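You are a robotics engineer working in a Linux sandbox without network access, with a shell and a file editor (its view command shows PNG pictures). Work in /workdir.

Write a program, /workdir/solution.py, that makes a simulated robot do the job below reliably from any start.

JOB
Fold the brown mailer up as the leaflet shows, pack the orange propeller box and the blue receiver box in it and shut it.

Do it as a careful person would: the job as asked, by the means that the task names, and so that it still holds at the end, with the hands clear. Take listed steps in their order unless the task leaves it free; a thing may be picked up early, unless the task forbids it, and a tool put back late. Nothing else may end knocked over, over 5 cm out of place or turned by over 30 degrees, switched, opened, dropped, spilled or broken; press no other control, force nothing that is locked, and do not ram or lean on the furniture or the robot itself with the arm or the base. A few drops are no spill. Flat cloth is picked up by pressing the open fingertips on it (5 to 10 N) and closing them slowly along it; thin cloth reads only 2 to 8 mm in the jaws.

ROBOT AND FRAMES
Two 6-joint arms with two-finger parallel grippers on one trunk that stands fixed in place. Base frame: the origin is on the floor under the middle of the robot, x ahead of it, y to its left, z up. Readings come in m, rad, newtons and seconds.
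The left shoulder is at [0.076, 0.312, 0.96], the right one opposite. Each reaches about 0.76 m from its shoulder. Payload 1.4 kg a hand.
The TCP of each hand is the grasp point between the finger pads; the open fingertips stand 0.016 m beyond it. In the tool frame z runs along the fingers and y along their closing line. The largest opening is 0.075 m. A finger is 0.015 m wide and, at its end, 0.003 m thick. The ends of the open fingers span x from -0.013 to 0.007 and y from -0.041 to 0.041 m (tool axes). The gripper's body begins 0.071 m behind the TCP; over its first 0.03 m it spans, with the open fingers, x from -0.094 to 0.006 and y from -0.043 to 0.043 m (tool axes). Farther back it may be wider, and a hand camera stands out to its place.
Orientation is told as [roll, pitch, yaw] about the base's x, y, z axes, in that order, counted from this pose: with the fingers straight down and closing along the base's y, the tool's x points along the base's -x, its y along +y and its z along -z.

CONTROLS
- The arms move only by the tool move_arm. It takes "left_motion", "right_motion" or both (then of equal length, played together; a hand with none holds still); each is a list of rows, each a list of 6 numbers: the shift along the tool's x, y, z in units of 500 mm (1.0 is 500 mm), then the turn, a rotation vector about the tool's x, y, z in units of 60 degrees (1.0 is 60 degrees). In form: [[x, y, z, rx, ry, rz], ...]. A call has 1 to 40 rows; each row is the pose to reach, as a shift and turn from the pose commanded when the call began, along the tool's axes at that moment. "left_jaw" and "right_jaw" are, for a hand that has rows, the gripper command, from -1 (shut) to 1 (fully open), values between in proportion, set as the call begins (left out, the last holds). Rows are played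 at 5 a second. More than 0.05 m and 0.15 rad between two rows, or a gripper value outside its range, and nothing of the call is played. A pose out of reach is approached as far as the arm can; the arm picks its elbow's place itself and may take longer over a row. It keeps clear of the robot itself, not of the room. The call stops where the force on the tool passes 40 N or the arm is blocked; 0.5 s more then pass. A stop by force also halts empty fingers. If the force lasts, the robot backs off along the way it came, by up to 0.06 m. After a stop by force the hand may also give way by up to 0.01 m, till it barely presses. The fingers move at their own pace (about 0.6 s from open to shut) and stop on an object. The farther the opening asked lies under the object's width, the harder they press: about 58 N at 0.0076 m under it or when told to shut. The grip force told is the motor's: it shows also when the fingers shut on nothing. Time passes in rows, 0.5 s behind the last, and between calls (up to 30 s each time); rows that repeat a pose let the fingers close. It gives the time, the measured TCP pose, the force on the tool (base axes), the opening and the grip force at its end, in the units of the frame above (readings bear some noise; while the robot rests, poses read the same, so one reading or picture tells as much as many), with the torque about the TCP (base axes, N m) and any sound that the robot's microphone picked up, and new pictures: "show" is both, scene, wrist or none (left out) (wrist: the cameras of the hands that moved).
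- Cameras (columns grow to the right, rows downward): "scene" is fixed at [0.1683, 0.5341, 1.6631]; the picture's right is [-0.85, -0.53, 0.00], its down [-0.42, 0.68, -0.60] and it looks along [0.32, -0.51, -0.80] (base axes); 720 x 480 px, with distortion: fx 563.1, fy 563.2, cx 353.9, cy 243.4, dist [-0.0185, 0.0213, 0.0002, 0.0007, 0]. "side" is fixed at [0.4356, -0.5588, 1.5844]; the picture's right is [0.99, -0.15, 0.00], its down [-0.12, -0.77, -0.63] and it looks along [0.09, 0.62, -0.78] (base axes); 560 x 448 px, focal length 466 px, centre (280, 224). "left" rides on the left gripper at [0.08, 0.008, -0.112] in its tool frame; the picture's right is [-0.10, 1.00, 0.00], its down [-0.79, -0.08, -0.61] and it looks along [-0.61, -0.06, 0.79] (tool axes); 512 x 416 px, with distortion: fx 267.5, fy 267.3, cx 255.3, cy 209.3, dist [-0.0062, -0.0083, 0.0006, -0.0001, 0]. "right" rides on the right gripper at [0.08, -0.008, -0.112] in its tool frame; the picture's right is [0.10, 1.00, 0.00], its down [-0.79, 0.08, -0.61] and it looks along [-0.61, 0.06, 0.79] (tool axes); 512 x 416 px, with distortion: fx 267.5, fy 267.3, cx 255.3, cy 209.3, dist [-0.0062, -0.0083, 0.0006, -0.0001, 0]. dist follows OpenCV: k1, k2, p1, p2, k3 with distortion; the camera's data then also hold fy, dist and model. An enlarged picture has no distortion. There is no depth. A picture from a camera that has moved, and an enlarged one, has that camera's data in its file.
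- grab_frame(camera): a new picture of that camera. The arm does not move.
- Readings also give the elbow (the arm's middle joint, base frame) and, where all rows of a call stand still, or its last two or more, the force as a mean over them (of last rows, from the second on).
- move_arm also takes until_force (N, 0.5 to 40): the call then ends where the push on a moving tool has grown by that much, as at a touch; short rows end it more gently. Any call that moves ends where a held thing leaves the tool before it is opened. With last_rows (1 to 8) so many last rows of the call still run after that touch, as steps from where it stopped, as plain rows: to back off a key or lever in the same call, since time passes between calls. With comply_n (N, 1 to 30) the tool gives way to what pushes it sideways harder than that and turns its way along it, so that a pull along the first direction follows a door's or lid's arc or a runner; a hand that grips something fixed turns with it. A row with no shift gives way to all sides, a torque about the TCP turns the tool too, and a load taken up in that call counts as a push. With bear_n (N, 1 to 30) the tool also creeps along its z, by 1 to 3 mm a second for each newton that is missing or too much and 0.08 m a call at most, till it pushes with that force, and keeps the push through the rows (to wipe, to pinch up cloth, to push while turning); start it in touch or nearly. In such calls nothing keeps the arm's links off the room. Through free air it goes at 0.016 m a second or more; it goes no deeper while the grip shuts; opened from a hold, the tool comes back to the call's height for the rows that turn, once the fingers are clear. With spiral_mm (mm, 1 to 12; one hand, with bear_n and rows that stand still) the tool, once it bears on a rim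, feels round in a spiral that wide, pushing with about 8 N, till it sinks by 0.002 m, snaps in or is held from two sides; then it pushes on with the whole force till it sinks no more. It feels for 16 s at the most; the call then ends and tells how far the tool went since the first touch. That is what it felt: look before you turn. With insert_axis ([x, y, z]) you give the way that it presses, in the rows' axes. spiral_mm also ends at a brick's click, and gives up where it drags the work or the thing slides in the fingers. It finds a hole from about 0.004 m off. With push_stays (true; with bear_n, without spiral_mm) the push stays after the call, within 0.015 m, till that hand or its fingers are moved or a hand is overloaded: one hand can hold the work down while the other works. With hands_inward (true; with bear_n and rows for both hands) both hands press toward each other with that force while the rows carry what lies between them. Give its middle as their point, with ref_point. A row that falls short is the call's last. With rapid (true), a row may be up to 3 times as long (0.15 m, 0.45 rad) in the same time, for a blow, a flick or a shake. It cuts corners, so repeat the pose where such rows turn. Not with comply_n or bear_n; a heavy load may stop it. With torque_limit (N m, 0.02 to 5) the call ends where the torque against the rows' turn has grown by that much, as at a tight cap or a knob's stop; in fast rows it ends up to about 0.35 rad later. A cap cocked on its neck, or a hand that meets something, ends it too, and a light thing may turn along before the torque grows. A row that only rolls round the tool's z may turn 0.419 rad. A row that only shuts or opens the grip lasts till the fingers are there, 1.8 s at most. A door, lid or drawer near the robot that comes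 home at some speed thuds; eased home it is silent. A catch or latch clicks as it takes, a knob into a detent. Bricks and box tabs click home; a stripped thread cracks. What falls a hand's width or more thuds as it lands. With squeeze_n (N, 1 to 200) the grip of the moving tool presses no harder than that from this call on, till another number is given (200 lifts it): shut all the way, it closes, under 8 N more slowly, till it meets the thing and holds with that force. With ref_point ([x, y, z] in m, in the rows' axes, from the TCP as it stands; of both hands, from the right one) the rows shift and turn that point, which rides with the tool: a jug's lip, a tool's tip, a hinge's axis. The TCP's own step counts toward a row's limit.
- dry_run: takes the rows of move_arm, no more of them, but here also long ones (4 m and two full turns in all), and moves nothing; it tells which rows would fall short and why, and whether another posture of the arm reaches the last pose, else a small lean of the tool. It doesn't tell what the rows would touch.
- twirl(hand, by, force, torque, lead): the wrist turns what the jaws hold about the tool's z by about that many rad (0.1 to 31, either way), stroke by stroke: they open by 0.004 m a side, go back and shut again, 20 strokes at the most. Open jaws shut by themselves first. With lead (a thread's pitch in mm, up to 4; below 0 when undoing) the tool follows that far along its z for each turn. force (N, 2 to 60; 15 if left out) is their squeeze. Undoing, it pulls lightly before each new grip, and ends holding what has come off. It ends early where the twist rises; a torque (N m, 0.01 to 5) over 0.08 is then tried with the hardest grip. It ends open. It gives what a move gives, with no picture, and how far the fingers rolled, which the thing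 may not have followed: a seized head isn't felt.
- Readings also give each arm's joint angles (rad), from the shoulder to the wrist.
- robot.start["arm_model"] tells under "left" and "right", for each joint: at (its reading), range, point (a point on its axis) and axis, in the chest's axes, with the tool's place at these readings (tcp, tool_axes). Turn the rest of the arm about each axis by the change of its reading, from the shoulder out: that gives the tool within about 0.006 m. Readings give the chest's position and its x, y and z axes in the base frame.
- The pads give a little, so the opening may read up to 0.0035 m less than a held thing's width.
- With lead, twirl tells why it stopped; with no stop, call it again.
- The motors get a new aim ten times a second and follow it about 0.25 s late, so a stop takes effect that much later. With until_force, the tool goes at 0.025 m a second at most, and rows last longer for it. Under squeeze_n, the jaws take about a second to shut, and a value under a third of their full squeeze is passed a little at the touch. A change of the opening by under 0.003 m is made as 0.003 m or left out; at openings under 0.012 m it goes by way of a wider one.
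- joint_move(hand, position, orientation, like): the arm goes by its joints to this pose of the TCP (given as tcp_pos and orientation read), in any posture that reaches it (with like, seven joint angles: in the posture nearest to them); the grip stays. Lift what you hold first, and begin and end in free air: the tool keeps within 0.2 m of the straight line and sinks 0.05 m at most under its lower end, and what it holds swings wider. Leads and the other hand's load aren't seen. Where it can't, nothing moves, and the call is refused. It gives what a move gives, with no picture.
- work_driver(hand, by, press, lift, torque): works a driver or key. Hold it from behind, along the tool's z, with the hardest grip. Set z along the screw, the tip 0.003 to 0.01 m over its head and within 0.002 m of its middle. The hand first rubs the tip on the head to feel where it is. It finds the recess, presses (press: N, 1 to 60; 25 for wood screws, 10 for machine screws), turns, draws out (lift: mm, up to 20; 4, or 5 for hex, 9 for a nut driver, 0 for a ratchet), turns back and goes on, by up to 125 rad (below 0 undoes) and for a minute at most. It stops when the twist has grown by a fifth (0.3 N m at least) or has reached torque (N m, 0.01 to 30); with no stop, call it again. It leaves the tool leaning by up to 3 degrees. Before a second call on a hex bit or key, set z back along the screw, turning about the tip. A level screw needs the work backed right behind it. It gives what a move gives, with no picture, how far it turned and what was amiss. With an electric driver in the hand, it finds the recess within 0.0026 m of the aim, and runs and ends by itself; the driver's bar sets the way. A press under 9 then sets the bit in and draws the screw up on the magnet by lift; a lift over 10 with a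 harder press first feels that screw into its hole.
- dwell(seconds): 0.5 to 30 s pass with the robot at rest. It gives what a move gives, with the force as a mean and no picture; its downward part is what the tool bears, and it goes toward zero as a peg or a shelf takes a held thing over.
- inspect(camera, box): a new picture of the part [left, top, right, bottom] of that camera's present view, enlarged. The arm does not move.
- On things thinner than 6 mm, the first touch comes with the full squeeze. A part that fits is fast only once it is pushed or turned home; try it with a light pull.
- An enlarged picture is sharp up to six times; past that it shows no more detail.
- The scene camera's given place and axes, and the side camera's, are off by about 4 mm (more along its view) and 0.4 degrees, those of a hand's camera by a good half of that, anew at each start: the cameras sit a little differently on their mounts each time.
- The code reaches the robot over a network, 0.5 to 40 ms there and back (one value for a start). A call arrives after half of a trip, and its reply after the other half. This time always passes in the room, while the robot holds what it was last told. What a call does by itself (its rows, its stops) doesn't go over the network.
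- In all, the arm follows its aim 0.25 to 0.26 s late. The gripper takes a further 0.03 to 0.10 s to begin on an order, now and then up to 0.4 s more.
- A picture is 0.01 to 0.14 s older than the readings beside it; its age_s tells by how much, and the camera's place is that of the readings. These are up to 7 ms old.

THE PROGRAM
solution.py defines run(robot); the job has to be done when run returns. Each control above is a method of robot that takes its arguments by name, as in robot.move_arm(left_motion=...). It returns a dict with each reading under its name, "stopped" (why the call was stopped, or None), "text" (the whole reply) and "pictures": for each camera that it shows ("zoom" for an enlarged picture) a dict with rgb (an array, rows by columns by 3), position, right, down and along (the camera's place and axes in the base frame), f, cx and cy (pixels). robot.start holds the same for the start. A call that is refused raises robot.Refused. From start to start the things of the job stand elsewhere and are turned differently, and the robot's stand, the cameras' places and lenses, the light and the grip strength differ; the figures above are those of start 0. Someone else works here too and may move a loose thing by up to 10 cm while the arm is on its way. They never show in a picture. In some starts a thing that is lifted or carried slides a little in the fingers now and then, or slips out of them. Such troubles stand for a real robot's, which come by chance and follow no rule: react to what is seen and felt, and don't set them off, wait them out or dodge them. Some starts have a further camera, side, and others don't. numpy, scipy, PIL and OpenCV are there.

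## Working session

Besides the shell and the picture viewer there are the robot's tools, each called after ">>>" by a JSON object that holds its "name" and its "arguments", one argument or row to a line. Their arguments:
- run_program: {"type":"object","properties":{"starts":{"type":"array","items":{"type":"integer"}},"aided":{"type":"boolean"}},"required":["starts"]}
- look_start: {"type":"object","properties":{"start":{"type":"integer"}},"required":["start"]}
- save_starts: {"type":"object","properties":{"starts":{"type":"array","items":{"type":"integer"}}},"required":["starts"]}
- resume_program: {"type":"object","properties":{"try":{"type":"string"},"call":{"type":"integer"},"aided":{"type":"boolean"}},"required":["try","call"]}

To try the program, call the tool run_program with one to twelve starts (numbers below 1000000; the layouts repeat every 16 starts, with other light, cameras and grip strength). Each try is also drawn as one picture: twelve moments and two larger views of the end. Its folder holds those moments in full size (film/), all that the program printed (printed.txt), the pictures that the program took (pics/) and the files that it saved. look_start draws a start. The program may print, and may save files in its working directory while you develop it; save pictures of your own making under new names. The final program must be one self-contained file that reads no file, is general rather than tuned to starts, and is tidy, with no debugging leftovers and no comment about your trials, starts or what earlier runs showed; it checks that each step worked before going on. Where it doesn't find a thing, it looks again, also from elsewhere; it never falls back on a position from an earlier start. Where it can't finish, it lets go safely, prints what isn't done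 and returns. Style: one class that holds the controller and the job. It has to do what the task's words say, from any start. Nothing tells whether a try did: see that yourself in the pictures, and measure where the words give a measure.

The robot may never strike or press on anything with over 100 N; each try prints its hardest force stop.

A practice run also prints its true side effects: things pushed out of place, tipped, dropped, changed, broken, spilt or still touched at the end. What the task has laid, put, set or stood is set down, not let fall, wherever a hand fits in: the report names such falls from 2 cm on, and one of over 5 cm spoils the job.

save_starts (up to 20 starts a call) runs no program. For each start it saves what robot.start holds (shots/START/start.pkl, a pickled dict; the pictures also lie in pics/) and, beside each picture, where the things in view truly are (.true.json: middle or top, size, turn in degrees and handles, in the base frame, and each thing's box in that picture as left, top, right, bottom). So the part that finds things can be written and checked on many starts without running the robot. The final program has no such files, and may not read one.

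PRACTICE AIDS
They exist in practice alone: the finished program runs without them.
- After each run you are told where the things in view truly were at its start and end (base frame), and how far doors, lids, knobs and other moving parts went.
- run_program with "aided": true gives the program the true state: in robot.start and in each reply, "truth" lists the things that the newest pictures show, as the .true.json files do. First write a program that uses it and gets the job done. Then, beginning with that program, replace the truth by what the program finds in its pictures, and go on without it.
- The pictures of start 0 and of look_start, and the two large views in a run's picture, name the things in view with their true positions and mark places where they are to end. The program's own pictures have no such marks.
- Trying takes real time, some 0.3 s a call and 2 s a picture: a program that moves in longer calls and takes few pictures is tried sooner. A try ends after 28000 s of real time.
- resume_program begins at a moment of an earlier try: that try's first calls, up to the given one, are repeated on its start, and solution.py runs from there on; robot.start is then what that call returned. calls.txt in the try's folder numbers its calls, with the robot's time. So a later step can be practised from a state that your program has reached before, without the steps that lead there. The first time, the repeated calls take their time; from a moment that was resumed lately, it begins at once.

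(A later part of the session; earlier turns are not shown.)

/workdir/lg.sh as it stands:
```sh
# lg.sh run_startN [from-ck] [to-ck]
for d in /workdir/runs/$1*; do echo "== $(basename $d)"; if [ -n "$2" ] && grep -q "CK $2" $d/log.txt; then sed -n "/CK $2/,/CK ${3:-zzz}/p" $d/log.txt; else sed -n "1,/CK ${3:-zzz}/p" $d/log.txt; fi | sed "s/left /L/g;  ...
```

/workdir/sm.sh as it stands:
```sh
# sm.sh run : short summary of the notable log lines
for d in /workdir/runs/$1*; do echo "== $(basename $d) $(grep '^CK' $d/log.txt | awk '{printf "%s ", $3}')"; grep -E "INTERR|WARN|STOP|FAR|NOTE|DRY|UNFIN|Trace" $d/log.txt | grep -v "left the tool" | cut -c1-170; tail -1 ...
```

>>> {"name": "run_program", "arguments": {
  "starts": [36,37,38,43,46,49,51,58],
  "aided": true
}}

```text
start 36: the program ran to its end; ended at 1351 s after 790 calls; force stops 1, the hardest at 42 N; side effects: none; picture: runs/089_start36/film.png
truly, at the start (base frame, m): brown mailer middle [0.464, -0.021, 0.741], turned -173.0 degrees; orange propeller box middle [0.525, 0.203, 0.748], turned 83.0 degrees; brown mailer inside top [0.465, -0.025, 0.742], turned -173.0 degrees; blue receiver box middle [0.522, -0.341, 0.748], turned 143.0 degrees; brown mailer right lid wing middle [0.387, -0.192, 0.741], turned to 0.0 degrees (shut 90.0, open 0.0); brown mailer right back ear middle [0.369, -0.112, 0.741], turned to 0.0 degrees (shut 90.0, open 0.0); brown mailer lid middle [0.485, -0.178, 0.741], turned to -0.0 degrees (shut 90.0, open 0.0); brown mailer right outer wall middle [0.35, -0.036, 0.741], turned to -0.0 degrees (shut 90.0, open 0.0); brown mailer back wall middle [0.474, -0.1, 0.741], turned to -0.0 degrees (shut 90.0, open 0.0); brown mailer right wall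 top middle [0.32, -0.04, 0.741], turned to -0.0 degrees (shut 90.0, open 0.0); brown mailer right inner wall middle [0.29, -0.044, 0.741], turned to -0.0 degrees (shut 90.0, open 0.0); brown mailer tuck flap middle [0.494, -0.252, 0.741], turned to -0.0 degrees (shut 90.0, open 0.0); brown mailer right front ear middle [0.349, 0.042, 0.741], turned to -0.0 degrees (shut 90.0, open 0.0); arm middle [0.406, 0.605, 0.763], turned -140.0 degrees; brown mailer left lid wing middle [0.583, -0.166, 0.741], turned to 0.0 degrees (shut 90.0, open 0.0); brown mailer left back ear middle [0.579, -0.084, 0.741], turned to 0.0 degrees (shut 90.0, open 0.0)
truly, at the end (base frame, m): orange propeller box middle [0.426, -0.043, 0.75], turned -93.0 degrees; blue receiver box middle [0.381, -0.039, 0.75], turned -93.0 degrees; brown mailer right wall top middle [0.391, -0.125, 0.798], turned to 90.4 degrees (shut 90.0, open 0.0); scrap tray middle [0.469, 0.395, 0.755], turned -90.0 degrees; quadcopter motor middle [0.334, -0.52, 0.754], turned 30.0 degrees; brown mailer right front ear middle [0.362, -0.123, 0.768], turned to 89.4 degrees (shut 90.0, open 0.0); brown mailer right outer wall middle [0.391, -0.127, 0.77], turned to 89.5 degrees (shut 90.0, open 0.0); brown mailer right lid wing middle [0.391, -0.119, 0.775], turned to 89.0 degrees (shut 90.0, open 0.0); brown mailer right inner wall middle [0.391, -0.122, 0.77], turned to 88.9 degrees (shut 90.0, open 0.0); yellow flight battery middle [0.409, -0.515, 0.75], turned -78.0 degrees; orange propeller middle [0.489, -0.515, 0.768], turned -95.0 degrees; quadcopter motor middle [0.334, -0.585, 0.754], turned -50.0 degrees; arm middle [0.406, 0.605, 0.763], turned -140.0 degrees; brown mailer lid middle [0.395, -0.041,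 0.796], turned to 91.2 degrees (shut 90.0, open 0.0); brown mailer front wall middle [0.344, -0.038, 0.769], turned to 89.3 degrees (shut 90.0, open 0.0); brown mailer tuck flap middle [0.346, -0.039, 0.768], turned to 88.3 degrees (shut 90.0, open 0.0)
truly, parts that move: brown mailer right lid wing turns from 90 (shut) to 0 (open) degrees: 0 at the start, 0 to 144.8 on the way, 89 at the end; brown mailer right back ear turns from 90 (shut) to 0 (open) degrees: 0 at the start, -23 to 145.9 on the way, 89.4 at the end; brown mailer lid turns from 90 (shut) to 0 (open) degrees: -0 at the start, -60.2 to 91.3 on the way, 91.2 at the end; brown mailer right outer wall turns from 90 (shut) to 0 (open) degrees: -0 at the start, -0.2 to 92 on the way, 89.5 at the end; brown mailer back wall turns from 90 (shut) to 0 (open) degrees: -0 at the start, -0.2 to 150.4 on the way, 91.1 at the end; brown mailer right wall top turns from 90 (shut) to 0 (open) degrees: -0 at the start, -1.8 to 103.5 on the way, 90.4 at the end; brown mailer right inner wall turns from 90 (shut) to 0 (open) degrees: -0 at the start, -0 to 100.2 on the way, 88.9 at the end; brown mailer tuck flap turns from 90 (shut) to 0 (open) degrees: -0 at the start, -0 to 118.8 on the way, 88.3 at the end
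OK

start 37: the program ran to its end; ended at 1395 s after 817 calls; force stops 1, the hardest at 40 N; side effects: none; picture: runs/089_start37/film.png
truly, at the start (base frame, m): brown mailer middle [0.447, 0.033, 0.741], turned 57.0 degrees; orange propeller box middle [0.423, 0.302, 0.748], turned -111.0 degrees; brown mailer inside top [0.443, 0.035, 0.742], turned 57.0 degrees; blue receiver box middle [0.594, -0.22, 0.748], turned -137.0 degrees; quadcopter motor middle [0.284, -0.47, 0.754], turned 30.0 degrees; arm middle [0.356, 0.655, 0.763], turned -140.0 degrees; quadcopter motor middle [0.284, -0.535, 0.754], turned -50.0 degrees; yellow flight battery middle [0.359, -0.465, 0.75], turned -78.0 degrees; gold thumb nut middle [0.409, 0.646, 0.768], turned -90.0 degrees; orange propeller middle [0.439, -0.465, 0.768], turned -95.0 degrees; top deck middle [0.409, 0.7, 0.766], turned -90.0 degrees; scrap tray middle [0.419, 0.445, 0.755], turned -90.0 degrees; carbon bottom plate middle [0.409, 0.7, 0.754], turned -90.0 degrees; arm middle [0.462, 0.656, 0.763], turned -40.0 degrees; blue propeller middle [0.494, -0.465, 0.768], turned -92.0 degrees; arm middle [0.355, 0.745, 0.763], turned 140.0 degrees
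truly, at the end (base frame, m): brown mailer middle [0.405, -0.022, 0.741], turned -94.0 degrees; orange propeller box middle [0.435, -0.02, 0.75], turned -94.0 degrees; blue receiver box middle [0.393, -0.019, 0.75], turned -94.0 degrees; quadcopter motor middle [0.284, -0.47, 0.754], turned 30.0 degrees; yellow flight battery middle [0.359, -0.465, 0.75], turned -78.0 degrees; scrap tray middle [0.419, 0.445, 0.755], turned -90.0 degrees; orange propeller middle [0.439, -0.465, 0.768], turned -95.0 degrees; quadcopter motor middle [0.284, -0.535, 0.754], turned -50.0 degrees; brown mailer right wall top middle [0.399, -0.105, 0.798], turned to 87.7 degrees (shut 90.0, open 0.0); blue propeller middle [0.494, -0.465, 0.768], turned -92.0 degrees; brown mailer right outer wall middle [0.399, -0.108, 0.77], turned to 89.5 degrees (shut 90.0, open 0.0); brown mailer right inner wall middle [0.4, -0.103, 0.77], turned to 91.5 degrees (shut 90.0, open 0.0); brown mailer right lid wing middle [0.399, -0.1, 0.775], turned to 89.0 degrees (shut 90.0, open 0.0); long peg board middle [0.494, -0.465, 0.755], turned -90.0 degrees; white aerial middle [0.549, -0.465, 0.79], turned -90.0 degrees; brown mailer left wall top middle [0.411, 0.062, 0.798], turned to 86.9 degrees (shut 90.0, open 0.0)
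truly, parts that move: brown mailer right lid wing turns from 90 (shut) to 0 (open) degrees: 0 at the start, 0 to 149.5 on the way, 89 at the end; brown mailer tuck flap turns from 90 (shut) to 0 (open) degrees: -0 at the start, -1.8 to 123.5 on the way, 88.3 at the end; brown mailer lid turns from 90 (shut) to 0 (open) degrees: -0 at the start, -58.9 to 91.3 on the way, 91.2 at the end; brown mailer right back ear turns from 90 (shut) to 0 (open) degrees: 0 at the start, -16.9 to 140.8 on the way, 89.4 at the end; brown mailer left inner wall turns from 90 (shut) to 0 (open) degrees: -0 at the start, -1.1 to 106.9 on the way, 92.3 at the end; brown mailer back wall turns from 90 (shut) to 0 (open) degrees: -0 at the start, -0.5 to 148.3 on the way, 91.1 at the end; brown mailer right outer wall turns from 90 (shut) to 0 (open) degrees: -0 at the start, -0.2 to 92.2 on the way, 89.5 at the end; brown mailer right wall top turns from 90 (shut) to 0 (open) degrees: -0 at the start, -1.1 to 103.4 on the way, 87.7 at the end
OK

start 38: the program ran to its end; ended at 1472 s after 881 calls; force stops 0; side effects: none; picture: runs/089_start38/film.png
truly, at the start (base frame, m): brown mailer middle [0.424, -0.001, 0.741], turned -61.0 degrees; orange propeller box middle [0.375, 0.277, 0.748], turned 63.0 degrees; brown mailer inside top [0.427, 0.001, 0.742], turned -61.0 degrees; blue receiver box middle [0.571, -0.3, 0.748], turned -44.0 degrees; brown mailer left inner wall middle [0.339, 0.152, 0.741], turned to -0.0 degrees (shut 90.0, open 0.0); brown mailer left wall top middle [0.353, 0.126, 0.741], turned to -0.0 degrees (shut 90.0, open 0.0); brown mailer left outer wall middle [0.368, 0.099, 0.741], turned to -0.0 degrees (shut 90.0, open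 0.0); brown mailer left back ear middle [0.44, 0.129, 0.741], turned to 0.0 degrees (shut 90.0, open 0.0); brown mailer left front ear middle [0.305, 0.053, 0.741], turned to -0.0 degrees (shut 90.0, open 0.0); brown mailer left lid wing middle [0.515, 0.163, 0.741], turned to 0.0 degrees (shut 90.0, open 0.0); quadcopter motor middle [0.284, -0.47, 0.754], turned 30.0 degrees; quadcopter motor middle [0.284, -0.535, 0.754], turned -50.0 degrees; yellow flight battery middle [0.359, -0.465, 0.75], turned -78.0 degrees; brown mailer back wall middle [0.493, 0.038, 0.741], turned to -0.0 degrees (shut 90.0, open 0.0); brown mailer front wall middle [0.355, -0.039, 0.741], turned to 0.0 degrees (shut 90.0, open 0.0); orange propeller middle [0.439, -0.465, 0.768], turned -95.0 degrees
truly, at the end (base frame, m): brown mailer middle [0.413, -0.029, 0.741], turned -93.0 degrees; orange propeller box middle [0.443, -0.033, 0.75], turned -93.0 degrees; brown mailer inside top [0.417, -0.029, 0.742], turned -93.0 degrees; blue receiver box middle [0.401, -0.028, 0.75], turned -92.0 degrees; quadcopter motor middle [0.284, -0.47, 0.754], turned 30.0 degrees; yellow flight battery middle [0.359, -0.465, 0.75], turned -78.0 degrees; scrap tray middle [0.419, 0.445, 0.755], turned -90.0 degrees; orange propeller middle [0.439, -0.465, 0.768], turned -95.0 degrees; quadcopter motor middle [0.284, -0.535, 0.754], turned -50.0 degrees; brown mailer right wall top middle [0.41, -0.113, 0.798], turned to 89.3 degrees (shut 90.0, open 0.0); blue propeller middle [0.494, -0.465, 0.768], turned -92.0 degrees; brown mailer right outer wall middle [0.409, -0.115, 0.77], turned to 89.5 degrees (shut 90.0, open 0.0); brown mailer right lid wing middle [0.41, -0.107, 0.775], turned to 89.0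 degrees (shut 90.0, open 0.0); brown mailer right inner wall middle [0.41, -0.11, 0.77], turned to 90.0 degrees (shut 90.0, open 0.0); long peg board middle [0.494, -0.465, 0.755], turned -90.0 degrees; white aerial middle [0.549, -0.465, 0.79], turned -90.0 degrees
truly, parts that move: brown mailer left inner wall turns from 90 (shut) to 0 (open) degrees: -0 at the start, -1.1 to 107.6 on the way, 91.3 at the end; brown mailer left wall top turns from 90 (shut) to 0 (open) degrees: -0 at the start, -3.6 to 98.7 on the way, 87.9 at the end; brown mailer left outer wall turns from 90 (shut) to 0 (open) degrees: -0 at the start, -0.7 to 93.3 on the way, 89.5 at the end; brown mailer left back ear turns from 90 (shut) to 0 (open) degrees: 0 at the start, -18.3 to 144.5 on the way, 89.5 at the end; brown mailer left front ear turns from 90 (shut) to 0 (open) degrees: -0 at the start, -14.4 to 149.9 on the way, 89.4 at the end; brown mailer left lid wing turns from 90 (shut) to 0 (open) degrees: 0 at the start, 0 to 146.7 on the way, 89 at the end; brown mailer back wall turns from 90 (shut) to 0 (open) degrees: -0 at the start, -0.6 to 148.7 on the way, 91.1 at the end; brown mailer front wall turns from 90 (shut) to 0 (open) degrees: 0 at the start, 0 to 145 on the way, 89.4 at the end
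OK

start 43: the program ran to its end; ended at 1468 s after 857 calls; force stops 0; side effects: none; picture: runs/089_start43/film.png
truly, at the start (base frame, m): brown mailer middle [0.299, -0.056, 0.741], turned -106.0 degrees; orange propeller box middle [0.447, 0.141, 0.748], turned 97.0 degrees; brown mailer inside top [0.303, -0.057, 0.742], turned -106.0 degrees; blue receiver box middle [0.309, -0.406, 0.748], turned 24.0 degrees; brown mailer left front ear middle [0.253, 0.067, 0.741], turned to -0.0 degrees (shut 90.0, open 0.0); brown mailer left outer wall middle [0.33, 0.054, 0.741], turned to -0.0 degrees (shut 90.0, open 0.0); brown mailer front wall middle [0.223, -0.035, 0.741], turned to 0.0 degrees (shut 90.0, open 0.0); brown mailer left wall top middle [0.338, 0.084, 0.741], turned to -0.0 degrees (shut 90.0, open 0.0); brown mailer left inner wall middle [0.346, 0.113, 0.741], turned to -0.0 degrees (shut 90.0, open 0.0); brown mailer left back ear middle [0.403, 0.025, 0.741], turned to 0.0 degrees (shut 90.0, open 0.0); brown mailer back wall middle [0.376, -0.077, 0.741], turned to -0.0 degrees (shut 90.0, open 0.0); brown mailer right back ear middle [0.346, -0.179, 0.741], turned to 0.0 degrees (shut 90.0, open 0.0); brown mailer right wall top middle [0.26, -0.196, 0.741], turned to -0.0 degrees (shut 90.0, open 0.0); brown mailer right inner wall middle [0.252, -0.225, 0.741], turned to -0.0 degrees (shut 90.0, open 0.0); brown mailer right outer wall middle [0.269, -0.166, 0.741], turned to -0.0 degrees (shut 90.0, open 0.0); brown mailer right lid wing middle [0.426, -0.194, 0.741], turned to 0.0 degrees (shut 90.0, open 0.0)
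truly, at the end (base frame, m): brown mailer middle [0.403, -0.064, 0.741], turned -91.0 degrees; orange propeller box middle [0.432, -0.067, 0.75], turned 88.0 degrees; brown mailer inside top [0.407, -0.064, 0.742], turned -91.0 degrees; blue receiver box middle [0.383, -0.067, 0.75], turned 92.0 degrees; scrap tray middle [0.369, 0.395, 0.755], turned -90.0 degrees; brown mailer right wall top middle [0.402, -0.148, 0.798], turned to 89.0 degrees (shut 90.0, open 0.0); yellow flight battery middle [0.309, -0.515, 0.75], turned -78.0 degrees; orange propeller middle [0.389, -0.515, 0.768], turned -95.0 degrees; brown mailer right outer wall middle [0.402, -0.15, 0.77], turned to 89.5 degrees (shut 90.0, open 0.0); brown mailer right lid wing middle [0.402, -0.142, 0.775], turned to 89.0 degrees (shut 90.0, open 0.0); brown mailer right inner wall middle [0.402, -0.145, 0.77], turned to 90.3 degrees (shut 90.0, open 0.0); quadcopter motor middle [0.234, -0.52, 0.754], turned 30.0 degrees; blue propeller middle [0.444, -0.515, 0.768], turned -92.0 degrees; long peg board middle [0.444, -0.515, 0.755], turned -90.0 degrees; white aerial middle [0.499, -0.515, 0.79], turned -90.0 degrees; brown mailer front wall middle [0.352, -0.064, 0.769], turned to 89.4 degrees (shut 90.0, open 0.0)
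truly, parts that move: brown mailer left front ear turns from 90 (shut) to 0 (open) degrees: -0 at the start, -21.6 to 147.4 on the way, 89.4 at the end; brown mailer left outer wall turns from 90 (shut) to 0 (open) degrees: -0 at the start, -0.3 to 92.5 on the way, 89.5 at the end; brown mailer front wall turns from 90 (shut) to 0 (open) degrees: 0 at the start, 0 to 147 on the way, 89.4 at the end; brown mailer left wall top turns from 90 (shut) to 0 (open) degrees: -0 at the start, -0.4 to 97.5 on the way, 92 at the end; brown mailer left inner wall turns from 90 (shut) to 0 (open) degrees: -0 at the start, -0.1 to 106.9 on the way, 87.3 at the end; brown mailer left back ear turns from 90 (shut) to 0 (open) degrees: 0 at the start, -22.9 to 142.5 on the way, 89.4 at the end; brown mailer back wall turns from 90 (shut) to 0 (open) degrees: -0 at the start, -0.1 to 150.3 on the way, 91 at the end; brown mailer right back ear turns from 90 (shut) to 0 (open) degrees: 0 at the start, -22.9 to 142.8 on the way, 89.4 at the end
OK

start 46: the program ran to its end; ended at 1534 s after 892 calls; force stops 0; side effects: none; picture: runs/089_start46/film.png
truly, at the start (base frame, m): brown mailer middle [0.47, -0.167, 0.741], turned -105.0 degrees; orange propeller box middle [0.652, 0.103, 0.748], turned 27.0 degrees; brown mailer inside top [0.474, -0.168, 0.742], turned -105.0 degrees; blue receiver box middle [0.472, -0.34, 0.75], turned 26.0 degrees; brown mailer right inner wall middle [0.426, -0.336, 0.741], turned to -0.0 degrees (shut 90.0, open 0.0); brown mailer right wall top middle [0.433, -0.307, 0.741], turned to 0.0 degrees (shut 90.0, open 0.0); brown mailer right front ear middle [0.368, -0.249, 0.741], turned to -0.0 degrees (shut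 90.0, open 0.0); brown mailer right outer wall middle [0.441, -0.277, 0.741], turned to -0.0 degrees (shut 90.0, open 0.0); arm middle [0.456, 0.555, 0.763], turned -140.0 degrees; brown mailer right back ear middle [0.519, -0.288, 0.741], turned to 0.5 degrees (shut 90.0, open 0.0); brown mailer front wall middle [0.394, -0.147, 0.741], turned to -0.0 degrees (shut 90.0, open 0.0); quadcopter motor middle [0.384, -0.57, 0.754], turned 30.0 degrees; scrap tray middle [0.519, 0.345, 0.755], turned -90.0 degrees; yellow flight battery middle [0.459, -0.565, 0.75], turned -78.0 degrees; gold thumb nut middle [0.509, 0.546, 0.768], turned -90.0 degrees; brown mailer right lid wing middle [0.599, -0.302, 0.741], turned to -0.0 degrees (shut 90.0, open 0.0)
truly, at the end (base frame, m): brown mailer middle [0.415, -0.069, 0.741], turned -94.0 degrees; orange propeller box middle [0.438, -0.071, 0.75], turned -101.0 degrees; blue receiver box middle [0.396, -0.065, 0.75], turned -100.0 degrees; brown mailer right wall top middle [0.409, -0.152, 0.798], turned to 87.8 degrees (shut 90.0, open 0.0); brown mailer right outer wall middle [0.409, -0.154, 0.77], turned to 89.5 degrees (shut 90.0, open 0.0); brown mailer right lid wing middle [0.409, -0.146, 0.775], turned to 89.0 degrees (shut 90.0, open 0.0); brown mailer right inner wall middle [0.409, -0.149, 0.77], turned to 91.5 degrees (shut 90.0, open 0.0); scrap tray middle [0.519, 0.345, 0.755], turned -90.0 degrees; arm middle [0.456, 0.555, 0.763], turned -140.0 degrees; quadcopter motor middle [0.384, -0.57, 0.754], turned 30.0 degrees; brown mailer lid middle [0.415, -0.069, 0.796], turned to 91.3 degrees (shut 90.0, open 0.0); brown mailer front wall middle [0.364, -0.065, 0.769], turned to 89.3 degrees (shut 90.0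, open 0.0); brown mailer tuck flap middle [0.366, -0.065, 0.768], turned to 88.3 degrees (shut 90.0, open 0.0); yellow flight battery middle [0.459, -0.565, 0.75], turned -78.0 degrees; gold thumb nut middle [0.509, 0.546, 0.768], turned -90.0 degrees; brown mailer back wall middle [0.466, -0.072, 0.77], turned to 91.1 degrees (shut 90.0, open 0.0)
truly, parts that move: brown mailer right inner wall turns from 90 (shut) to 0 (open) degrees: -0 at the start, -0.4 to 108.3 on the way, 91.5 at the end; brown mailer right wall top turns from 90 (shut) to 0 (open) degrees: 0 at the start, 0 to 103.7 on the way, 87.8 at the end; brown mailer right front ear turns from 90 (shut) to 0 (open) degrees: -0 at the start, -12.7 to 148.5 on the way, 89.4 at the end; brown mailer right outer wall turns from 90 (shut) to 0 (open) degrees: -0 at the start, -0.3 to 92 on the way, 89.5 at the end; brown mailer right back ear turns from 90 (shut) to 0 (open) degrees: 0.5 at the start, -20.7 to 140.5 on the way, 89.4 at the end; brown mailer front wall turns from 90 (shut) to 0 (open) degrees: -0 at the start, -0.2 to 144.1 on the way, 89.3 at the end; brown mailer right lid wing turns from 90 (shut) to 0 (open) degrees: -0 at the start, -0 to 145.7 on the way, 89 at the end; brown mailer back wall turns from 90 (shut) to 0 (open) degrees: 0 at the start, -0.2 to 149.5 on the way, 91.1 at the end
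OK

start 49: the program ran to its end; ended at 1193 s after 710 calls; force stops 0; side effects: none; picture: runs/089_start49/film.png
truly, at the start (base frame, m): brown mailer middle [0.324, -0.042, 0.741], turned -89.0 degrees; orange propeller box middle [0.477, 0.256, 0.748], turned -166.0 degrees; brown mailer inside top [0.328, -0.042, 0.742], turned -89.0 degrees; blue receiver box middle [0.359, -0.35, 0.748], turned -15.0 degrees; brown mailer left outer wall middle [0.321, 0.072, 0.741], turned to -0.0 degrees (shut 90.0, open 0.0); brown mailer left wall top middle [0.321, 0.103, 0.741], turned to -0.0 degrees (shut 90.0, open 0.0); brown mailer right outer wall middle [0.327, -0.157, 0.741], turned to -0.0 degrees (shut 90.0, open 0.0); brown mailer right wall top middle [0.327, -0.187, 0.741], turned to -0.0 degrees (shut 90.0, open 0.0); brown mailer left inner wall middle [0.32, 0.133, 0.741], turned to -0.0 degrees (shut 90.0, open 0.0); brown mailer right inner wall middle [0.328, -0.217, 0.741], turned to -0.0 degrees (shut 90.0, open 0.0); brown mailer right back ear middle [0.404, -0.146, 0.741], turned to 0.0 degrees (shut 90.0, open 0.0); brown mailer left back ear middle [0.399, 0.065, 0.741], turned to 0.0 degrees (shut 90.0, open 0.0); brown mailer left front ear middle [0.244, 0.062, 0.741], turned to -0.0 degrees (shut 90.0, open 0.0); brown mailer right front ear middle [0.249, -0.149, 0.741], turned to -0.0 degrees (shut 90.0, open 0.0); brown mailer right lid wing middle [0.485, -0.137, 0.741], turned to 0.0 degrees (shut 90.0, open 0.0); brown mailer back wall middle [0.404, -0.04, 0.741], turned to -0.0 degrees (shut 90.0, open 0.0)
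truly, at the end (base frame, m): brown mailer middle [0.4, -0.031, 0.741], turned -90.0 degrees; orange propeller box middle [0.43, -0.03, 0.75], turned 90.0 degrees; quadcopter motor middle [0.284, -0.47, 0.754], turned 30.0 degrees; yellow flight battery middle [0.359, -0.465, 0.75], turned -78.0 degrees; scrap tray middle [0.419, 0.445, 0.755], turned -90.0 degrees; orange propeller middle [0.439, -0.465, 0.768], turned -95.0 degrees; quadcopter motor middle [0.284, -0.535, 0.754], turned -50.0 degrees; brown mailer right wall top middle [0.399, -0.115, 0.798], turned to 88.6 degrees (shut 90.0, open 0.0); brown mailer right outer wall middle [0.399, -0.117, 0.77], turned to 89.5 degrees (shut 90.0, open 0.0); blue propeller middle [0.494, -0.465, 0.768], turned -92.0 degrees; brown mailer right lid wing middle [0.399, -0.109, 0.775], turned to 89.0 degrees (shut 90.0, open 0.0); brown mailer right inner wall middle [0.399, -0.112, 0.77], turned to 90.6 degrees (shut 90.0, open 0.0); long peg board middle [0.494, -0.465, 0.755], turned -90.0 degrees; white aerial middle [0.549, -0.465, 0.79], turned -90.0 degrees; brown mailer left wall top middle [0.4, 0.052, 0.798], turned to 94.5 degrees (shut 90.0, open 0.0); brown mailer left front ear middle [0.371, 0.052, 0.768], turned to 89.4 degrees (shut 90.0, open 0.0)
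truly, parts that move: brown mailer left outer wall turns from 90 (shut) to 0 (open) degrees: -0 at the start, -0.2 to 92.2 on the way, 89.5 at the end; brown mailer left wall top turns from 90 (shut) to 0 (open) degrees: -0 at the start, -0.3 to 98 on the way, 94.5 at the end; brown mailer right outer wall turns from 90 (shut) to 0 (open) degrees: -0 at the start, -0.2 to 92.3 on the way, 89.5 at the end; brown mailer right wall top turns from 90 (shut) to 0 (open) degrees: -0 at the start, -0 to 103.2 on the way, 88.6 at the end; brown mailer left inner wall turns from 90 (shut) to 0 (open) degrees: -0 at the start, -1.3 to 108.4 on the way, 84.8 at the end; brown mailer right inner wall turns from 90 (shut) to 0 (open) degrees: -0 at the start, -0.3 to 105.9 on the way, 90.6 at the end; brown mailer right back ear turns from 90 (shut) to 0 (open) degrees: 0 at the start, -18.4 to 142.6 on the way, 89.4 at the end; brown mailer left back ear turns from 90 (shut) to 0 (open) degrees: 0 at the start, -18.4 to 142.6 on the way, 89.5 at the end
OK

start 51: the program ran to its end; ended at 1210 s after 747 calls; force stops 1, the hardest at 40 N; side effects: none; picture: runs/089_start51/film.png
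truly, at the start (base frame, m): brown mailer middle [0.299, 0.006, 0.741], turned -110.0 degrees; orange propeller box middle [0.519, 0.227, 0.748], turned 118.0 degrees; brown mailer inside top [0.302, 0.005, 0.742], turned -110.0 degrees; blue receiver box middle [0.32, -0.282, 0.748], turned 29.0 degrees; brown mailer right back ear middle [0.336, -0.12, 0.741], turned to 0.0 degrees (shut 90.0, open 0.0); brown mailer right outer wall middle [0.26, -0.102, 0.741], turned to -0.0 degrees (shut 90.0, open 0.0); brown mailer right wall top middle [0.25, -0.131, 0.741], turned to -0.0 degrees (shut 90.0, open 0.0); brown mailer right inner wall middle [0.24, -0.159, 0.741], turned to -0.0 degrees (shut 90.0, open 0.0); brown mailer right lid wing middle [0.415, -0.14, 0.741], turned to 0.0 degrees (shut 90.0, open 0.0); brown mailer back wall middle [0.374, -0.021, 0.741], turned to -0.0 degrees (shut 90.0, open 0.0); brown mailer right front ear middle [0.19, -0.067, 0.741], turned to -0.0 degrees (shut 90.0, open 0.0); scrap tray middle [0.369, 0.495, 0.755], turned -90.0 degrees; brown mailer lid middle [0.447, -0.047, 0.741], turned to -0.0 degrees (shut 90.0, open 0.0); brown mailer front wall middle [0.224, 0.033, 0.741], turned to 0.0 degrees (shut 90.0, open 0.0); brown mailer tuck flap middle [0.518, -0.073, 0.741], turned to -0.0 degrees (shut 90.0, open 0.0); brown mailer left back ear middle [0.408, 0.079, 0.741], turned to 0.0 degrees (shut 90.0, open 0.0)
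truly, at the end (base frame, m): brown mailer middle [0.436, 0.051, 0.741], turned -90.0 degrees; orange propeller box middle [0.48, 0.263, 0.759], turned 166.0 degrees; brown mailer inside top [0.44, 0.051, 0.742], turned -90.0 degrees; blue receiver box middle [0.32, -0.282, 0.748], turned 29.0 degrees; brown mailer left wall top middle [0.436, 0.134, 0.798], turned to 88.7 degrees (shut 90.0, open 0.0); brown mailer right wall top middle [0.436, -0.033, 0.798], turned to 89.0 degrees (shut 90.0, open 0.0); brown mailer left front ear middle [0.407, 0.134, 0.768], turned to 89.4 degrees (shut 90.0, open 0.0); brown mailer right front ear middle [0.407, -0.033, 0.768], turned to 89.4 degrees (shut 90.0, open 0.0); brown mailer left lid wing middle [0.505, 0.15, 0.846], turned to 0.1 degrees (shut 90.0, open 0.0); brown mailer left outer wall middle [0.436, 0.137, 0.77], turned to 89.5 degrees (shut 90.0, open 0.0); brown mailer right outer wall middle [0.436, -0.035, 0.77], turned to 89.5 degrees (shut 90.0, open 0.0); brown mailer right lid wing middle [0.506, -0.048, 0.846], turned to 0.1 degrees (shut 90.0, open 0.0); brown mailer left inner wall middle [0.436, 0.132, 0.77], turned to 90.6 degrees (shut 90.0, open 0.0); brown mailer right inner wall middle [0.436, -0.03, 0.77], turned to 90.3 degrees (shut 90.0, open 0.0); brown mailer left back ear middle [0.465, 0.134, 0.768], turned to 89.4 degrees (shut 90.0, open 0.0); brown mailer right back ear middle [0.465, -0.033, 0.768], turned to 89.4 degrees (shut 90.0, open 0.0)
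truly, parts that move: brown mailer right back ear turns from 90 (shut) to 0 (open) degrees: 0 at the start, -21.1 to 145.6 on the way, 89.4 at the end; brown mailer right outer wall turns from 90 (shut) to 0 (open) degrees: -0 at the start, -0.3 to 92.1 on the way, 89.5 at the end; brown mailer right wall top turns from 90 (shut) to 0 (open) degrees: -0 at the start, -0.1 to 103.6 on the way, 89 at the end; brown mailer right inner wall turns from 90 (shut) to 0 (open) degrees: -0 at the start, -0.4 to 103.8 on the way, 90.3 at the end; brown mailer right lid wing turns from 90 (shut) to 0 (open) degrees: 0 at the start, 0 to 0.2 on the way, 0.1 at the end; brown mailer back wall turns from 90 (shut) to 0 (open) degrees: -0 at the start, -0.8 to 149.7 on the way, 89.3 at the end; brown mailer right front ear turns from 90 (shut) to 0 (open) degrees: -0 at the start, -23.7 to 148.5 on the way, 89.4 at the end; brown mailer lid turns from 90 (shut) to 0 (open) degrees: -0 at the start, -60 to 90.1 on the way, -20 at the end
UNFINISHED pack the orange box is not packed

start 58: the program ran to its end; ended at 1516 s after 906 calls; force stops 0; side effects: none; picture: runs/089_start58/film.png
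truly, at the start (base frame, m): brown mailer middle [0.472, -0.019, 0.741], turned -93.0 degrees; orange propeller box middle [0.538, 0.252, 0.748], turned 76.0 degrees; brown mailer inside top [0.476, -0.019, 0.742], turned -93.0 degrees; blue receiver box middle [0.566, -0.235, 0.748], turned -60.0 degrees; quadcopter motor middle [0.384, -0.485, 0.754], turned -50.0 degrees; quadcopter motor middle [0.384, -0.42, 0.754], turned 30.0 degrees; yellow flight battery middle [0.459, -0.415, 0.75], turned -78.0 degrees; orange propeller middle [0.539, -0.415, 0.768], turned -95.0 degrees; quadcopter frame middle [0.519, -0.656, 0.76], turned -90.0 degrees; blue propeller middle [0.594, -0.415, 0.768], turned -92.0 degrees; long peg board middle [0.594, -0.415, 0.755], turned -90.0 degrees; scrap tray middle [0.519, 0.495, 0.755], turned -90.0 degrees; white aerial middle [0.649, -0.415, 0.79], turned -90.0 degrees; arm middle [0.455, 0.706, 0.763], turned -140.0 degrees; green motor board middle [0.459, -0.84, 0.745], turned -15.0 degrees; gold thumb nut middle [0.509, 0.696, 0.768], turned -90.0 degrees
truly, at the end (base frame, m): brown mailer middle [0.399, -0.03, 0.741], turned -97.0 degrees; orange propeller box middle [0.43, -0.031, 0.75], turned -97.0 degrees; blue receiver box middle [0.388, -0.026, 0.75], turned 83.0 degrees; quadcopter motor middle [0.384, -0.42, 0.754], turned 30.0 degrees; quadcopter motor middle [0.384, -0.485, 0.754], turned -50.0 degrees; yellow flight battery middle [0.459, -0.415, 0.75], turned -78.0 degrees; brown mailer right wall top middle [0.389, -0.113, 0.798], turned to 90.1 degrees (shut 90.0, open 0.0); brown mailer right outer wall middle [0.389, -0.116, 0.77], turned to 89.5 degrees (shut 90.0, open 0.0); brown mailer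 right lid wing middle [0.39, -0.107, 0.775], turned to 89.0 degrees (shut 90.0, open 0.0); brown mailer right inner wall middle [0.389, -0.11, 0.77], turned to 89.1 degrees (shut 90.0, open 0.0); orange propeller middle [0.539, -0.415, 0.768], turned -95.0 degrees; scrap tray middle [0.519, 0.495, 0.755], turned -90.0 degrees; brown mailer left wall top middle [0.41, 0.053, 0.798], turned to 91.6 degrees (shut 90.0, open 0.0); brown mailer left front ear middle [0.381, 0.056, 0.768], turned to 89.4 degrees (shut 90.0, open 0.0); brown mailer left outer wall middle [0.41, 0.055, 0.77], turned to 89.5 degrees (shut 90.0, open 0.0); brown mailer lid middle [0.399, -0.03, 0.796], turned to 91.3 degrees (shut 90.0, open 0.0)
truly, parts that move: brown mailer right inner wall turns from 90 (shut) to 0 (open) degrees: -0 at the start, -0.6 to 108.2 on the way, 89.1 at the end; brown mailer right front ear turns from 90 (shut) to 0 (open) degrees: -0 at the start, -13.5 to 153.7 on the way, 89.4 at the end; brown mailer right wall top turns from 90 (shut) to 0 (open) degrees: -0 at the start, -0.1 to 103.4 on the way, 90.1 at the end; brown mailer left inner wall turns from 90 (shut) to 0 (open) degrees: -0 at the start, -0.6 to 108 on the way, 87.7 at the end; brown mailer left front ear turns from 90 (shut) to 0 (open) degrees: -0 at the start, -13.5 to 147.6 on the way, 89.4 at the end; brown mailer right outer wall turns from 90 (shut) to 0 (open) degrees: -0 at the start, -0.3 to 92.3 on the way, 89.5 at the end; brown mailer left wall top turns from 90 (shut) to 0 (open) degrees: -0 at the start, -1.1 to 92.2 on the way, 91.6 at the end; brown mailer left back ear turns from 90 (shut) to 0 (open) degrees: 0 at the start, -17.8 to 140.1 on the way, 90.1 at the end
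OK
```

```bash
cd /workdir; sh sm.sh 089; sh lg.sh 089_start51 roll_sides; sh lg.sh 089_start51 | grep -n -i "orange" | head
```

```text
== 089_start36 54 115 189 259 390 432 531 626 694 722 789 
STOP 579 stopped in row 14 (right hand): the force on the tool passed its limit at 42 N (the readings are from after the stop); the commanded pose is now the m
579 INTERRUPTED a hand has met something ['pack:1515', 'fetch:1250', 'carry:1199', 'move:474', 'glide:471']
 Linner: 86 {'blue': ('-1,-15,2', 1), 'orange': ('0,30,2', 0)}
== 089_start37 54 73 175 258 423 473 559 640 713 742 816 
STOP 352 stopped in row 1 (right hand): the force on the tool passed its limit at 40 N (the readings are from after the stop); the commanded pose is now the me
352 INTERRUPTED a hand has met something ['fold_ears:1475', 'hold_floor:1048', 'hold:931', 'press:574', 'rise:477']
{'blue': ('-2,-11,2', 0), 'orange': ('-5,31,2', 0)}
== 089_start38 53 94 194 285 484 531 625 707 778 808 880 
FAR 370 left [-2.1 20.6 12.6] [-1.  3.  9.]
{'blue': ('-1,-13,2', 0), 'orange': ('3,30,2', 0)}
== 089_start43 52 93 250 337 486 532 627 689 757 785 856 
FAR 89 left [ 31.5 128.4  19.5] [0. 0. 0.]
FAR 89 right [ 19.  -42.   14.2] [-1. -0. -0.]
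FAR 94 left [ 59.  154.6  52.3] [1. 0. 1.]
FAR 94 right [ 23.1 -49.7  18.2] [-1.  0.  1.]
FAR 96 left [ 52.9 121.2  15.6] [ 0.  0. -0.]
FAR 96 right [ 20.2 -51.3  -7.1] [ 1.  0. -1.]
{'blue': ('2,-20,2', -178), 'orange': ('2,29,2', 178)}
== 089_start46 52 131 291 365 494 536 632 699 785 814 891 
FAR 66 left [ 23.2 -16.5 -35. ] [ 1.  0. -1.]
 Ltop: 94  Linner: 85 {'blue': ('-3,-21,2', -5), 'orange': ('1,23,2', -8)}
== 089_start49 56 76 145 209 338 384 470 536 608 637 709 
 Ltop: 94  Linner: 85 {'blue': ('-3,-13,2', 180), 'orange': ('-3,30,2', 180)}
== 089_start51 53 94 205 274 423 495 580 
STOP 424 stopped in row 9 (right hand): the force on the tool passed its limit at 40 N (the readings are from after the stop); the commanded pose is now the me
424 INTERRUPTED a hand has met something ['raise_sides:1485', 'raise_side:1081', 'travel:558', 'play:1682', 'play:445']
UNFINISHED the orange box is not packed
 lid: -20  tuck: 10 == 089_start58 51 112 225 317 486 531 617 683 751 778 905 
{'blue': ('-2,-12,2', 180), 'orange': ('-3,30,2', 0)}
== 089_start51
CK roll_sides 580 t 998.7
586 look eici 0.48 [1.4 3.3] 0 
586 packed orange 0,0,0,0
591 box orange 30.75 0.34 [ 6.8 -1.5] -1
594 box orange 52.78 0.28 [ 5.7 -2.5] -1
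596 above orange l -257,80,36 e 2,0,0 F -1,-1,0 w 75 box 41,-45,18 tilt 0
598 at orange l -256,79,15 e 3,-1,11 F -3,-3,22 w 75 box 40,-53,-2 tilt 0
600 gripped orange l -257,79,4 e 2,-1,0 F 1,0,3 w 0 box 32,-29,-24 tilt 90
607 packed orange 0,0,0,0
612 box orange -11.87 0.14 [ 34.1 -25.2] 0
617 box orange -3.02 0.12 [15.9 -2.5] 0
622 box orange -11.76 0.06 [-15.4  11.8] -8
627 box orange -3.13 0.19 [ 12.8 -22.5] 0
630 box orange 1.49 0.21 [ 63.7 -19.4] -1
635 packed orange 0,0,0,0
640 box orange -10.67 0.15 [ 33.3 -26.1] 0
645 box orange -4.14 0.11 [15.8 -2.6] 0
650 box orange -20.11 0.06 [-39.3  20.1] -12
655 box orange -3.39 0.18 [ 12.9 -22.9] 0
658 box orange -0.67 0.19 [ 37.7 -13. ] 0
663 packed orange 0,0,0,0
668 box orange -12.17 0.15 [ 34.9 -25.5] 0
673 box orange -3.54 0.11 [15.6 -3. ] 0
678 box orange -11.39 0.06 [-15.3  11.5] -8
683 box orange -3.07 0.19 [ 12.9 -22. ] 0
686 box orange 1.40 0.22 [ 65.2 -19.5] -1
691 packed orange 0,0,0,0
696 box orange -12.09 0.14 [ 34.6 -25.3] 0
701 box orange -4.35 0.10 [15.7 -3.8] 0
706 box orange -18.74 0.06 [-37.3  20. ] -12
711 box orange -3.21 0.18 [ 12.8 -21.8] 1
714 box orange -2.18 0.21 [ 38.4 -11.6] 0
719 packed orange 0,0,0,0
724 box orange -12.03 0.13 [ 34.8 -25.3] 0
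729 box orange -2.84 0.11 [15.9 -2.9] 0
734 box orange -17.76 0.06 [-36.  19.] -10
739 box orange -3.13 0.19 [ 12.8 -22.4] 0
742 box orange -1.01 0.21 [ 39.1 -13.5] 0
747 packed orange 0,0,0,0
UNFINISHED the orange box is not packed
{front: 89, back: 89, lid: -20, tuck: 10, Lfront ear: 89, Lback ear: 89, Louter: 90, Ltop: 89, Linner: 91, Rfront ear: 89, Rback ear: 89, Router: 90, 
5:63 box orange 55.07 0.51 [ 7.2 -0.8] 0
6:66 box orange 57.52 0.34 [ 4. -4.] 0
7:69 above orange l -279,134,38 e 0,0,2 F -1,-1,2 w 75 box 13,-2,27 tilt 0
8:71 at orange l -278,135,6 e 0,1,2 F 0,0,1 w 75 box 5,-2,-4 tilt 0
9:73 gripped orange l -279,135,5 e 0,1,1 F 0,0,0 w 36 box 4,-4,-5 tilt 0
10:75 over orange l -360,100,27 e 1,0,-1 F -1,1,-1 w 36 box 7,0,-5 tilt 1
11:77 down orange l -361,102,5 e 1,1,2 F 0,-1,1 w 36 box 6,0,-6 tilt 0
12:84 box orange 45.40 0.38 [ 6.7 -1.5] -1
72:586 packed orange 0,0,0,0
73:591 box orange 30.75 0.34 [ 6.8 -1.5] -1
```

```bash
cd /workdir && grep -B5 -A9 "STOP 579" runs/089_start36/log.txt | cut -c1-130; echo; grep -B5 -A5 "STOP 352" runs/089_start37/log.txt | cut -c1-130; echo; grep -B6 -A6 "STOP 424" runs/089_start51/log.txt | cut -c1-130; echo; sh lg.sh 089_start43 prepare raise_front; sed -n '86,99p' runs/089_start43/calls.txt | tr '\n' ';'
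```

```text
568 look eic 0.45 [2.5 2. ] -1 
568 packed blue 0,0,0
573 box blue 93.08 0.47 [ 1.2 -5.1] 0
576 box blue 66.82 0.41 [ 0.2 -7.2] -1
578 above blue r 291,-62,48 e 1,0,1 F 0,0,0 w 75 box 18,2,37 tilt 0
STOP 579 stopped in row 14 (right hand): the force on the tool passed its limit at 42 N (the readings are from after the stop); th
579 INTERRUPTED a hand has met something ['pack:1515', 'fetch:1250', 'carry:1199', 'move:474', 'glide:471']
587 look eic 0.50 [4.2 2.3] 0 
592 look eici 0.43 [4.3 2.1] 0 
596 look eic 0.48 [3.5 2.1] 0 
596 packed orange 119,119,1
600 look eic 0.48 [3.1 1.8] 0 
600 packed blue 0,0,0
605 box blue 94.34 0.44 [ 1.  -5.7] 0
608 box blue 67.79 0.42 [-0.2 -7.3] 0

302 look eci 0.57 [0.2 4.5] 0 
316 loosened l -174,-16,13 e -5,-1,9 F 0,-4,19 w 55 | 27 | -1,-4,0,0
322 look eci 0.62 [-0.5  4. ] 0 
337 loosened r 175,-14,15 e 6,1,10 F 1,-1,16 w 52 | 27 | 1,-5,0,0
343 look ici 0.61 [0.3 4.7] 0 
STOP 352 stopped in row 1 (right hand): the force on the tool passed its limit at 40 N (the readings are from after the stop); the
352 INTERRUPTED a hand has met something ['fold_ears:1475', 'hold_floor:1048', 'hold:931', 'press:574', 'rise:477']
361 look eici 0.61 [-0.1  3.9] 0 
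366 look eici 0.62 [-0.7  3.6] 0 
376 look eci 0.63 [0.3 4. ] 0 
381 ear off | 71,84 | -1,-3,0,0

377 moved -7,5,0 ['fold_ears', 'hold_floor', 'hold']
382 ear off | 71,85 | -2,-3,0,0
391 ear off | 81,88 | -1,-3,0,0
410 ear off | 69,86 | 1,-3,0,0
419 ear off | 81,87 | 1,-3,0,0
CK fold_ears 423 t 756.5
STOP 424 stopped in row 9 (right hand): the force on the tool passed its limit at 40 N (the readings are from after the stop); the
424 INTERRUPTED a hand has met something ['raise_sides:1485', 'raise_side:1081', 'travel:558', 'play:1682', 'play:445']
454 up r 85,-5,54 e 3,2,-1 F 2,-1,-3 w 2 | 92,2,1,103,95,81,69 | 3,0,0,0
457 bent r 134,-4,32 e -1,3,4 F 1,1,5 w 7 | 33,76,2 | 4,0,0,0
460 raised r 133,-34,110 e 0,0,-1 F 0,0,-1 w 40 | 36,37,8,87,86,81,69 | 4,0,0,0
479 moved -8,7,0 ['raise_sides', 'hold_floor', 'hold']
485 up l -85,-8,54 e -3,-1,-1 F -1,-2,1 w 2 | 93,2,1,106,97,81,70 | -2,-3,0,0

== 089_start43
CK prepare 52 t 92.3
57 box blue 84.62 0.44 [ 1.  -0.3] 0
62 box orange 25.88 0.35 [-0.4  3.5] -2
65 box orange 43.87 0.28 [2.6 2.2] 0
68 above orange l -229,92,38 e 1,0,2 F 0,0,0 w 75 box 7,-2,29 tilt 0
70 at orange l -229,92,5 e 1,0,1 F -1,-2,1 w 75 box -1,-3,-2 tilt 0
72 gripped orange l -230,92,5 e 1,0,1 F -1,1,-1 w 37 box -2,-1,-3 tilt 0
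74 over orange l -323,108,28 e 0,0,0 F 0,2,0 w 37 box 0,-4,-4 tilt 1
76 down orange l -323,108,4 e 0,0,1 F 0,-1,1 w 37 box 0,-3,-5 tilt 0
83 box orange 40.02 0.39 [-0.1  2.4] -1
88 box blue 85.69 0.45 [0.9 0.2] -1
FAR 89 L[ 31.5 128.4  19.5] [0. 0. 0.]
FAR 89 R[ 19.  -42.   14.2] [-1. -0. -0.]
CK clear_way 93 t 150.1
FAR 94 L[ 59.  154.6  52.3] [1. 0. 1.]
FAR 94 R[ 23.1 -49.7  18.2] [-1.  0.  1.]
FAR 96 L[ 52.9 121.2  15.6] [ 0.  0. -0.]
FAR 96 R[ 20.2 -51.3  -7.1] [ 1.  0. -1.]
113 look eici 0.07 [-59.8  -8. ] -31 
121 look eici 0.72 [-1.8 -1.5] 0 
198 loosened l -27,-70,12 e -2,4,10 F 0,3,18 w 48 | 5 | -1,-11,1,0
220 loosened l -24,-79,13 e 1,-5,12 F 1,0,20 w 54 | 30 | 1,1,0,0
239 front on l -21,-5,32 e 2,-9,-2 F 2,-6,5 w 24 | 146,-16 | 1,1,0,0
CK raise_front 250 t 435.1
86 145.5 s grab_frame;87 145.5 s grab_frame;88 145.5 s grab_frame;89 150.1 s move_arm;90 150.1 s grab_frame;91 150.2 s grab_frame;92 150.2 s inspect;93 150.3 s inspect;94 156.3 s move_arm;95 163.7 s move_arm;96 165.0 s move_arm;97 165.8 s joint_move;98 166.5 s joint_move;99 171.4 s move_arm;
```

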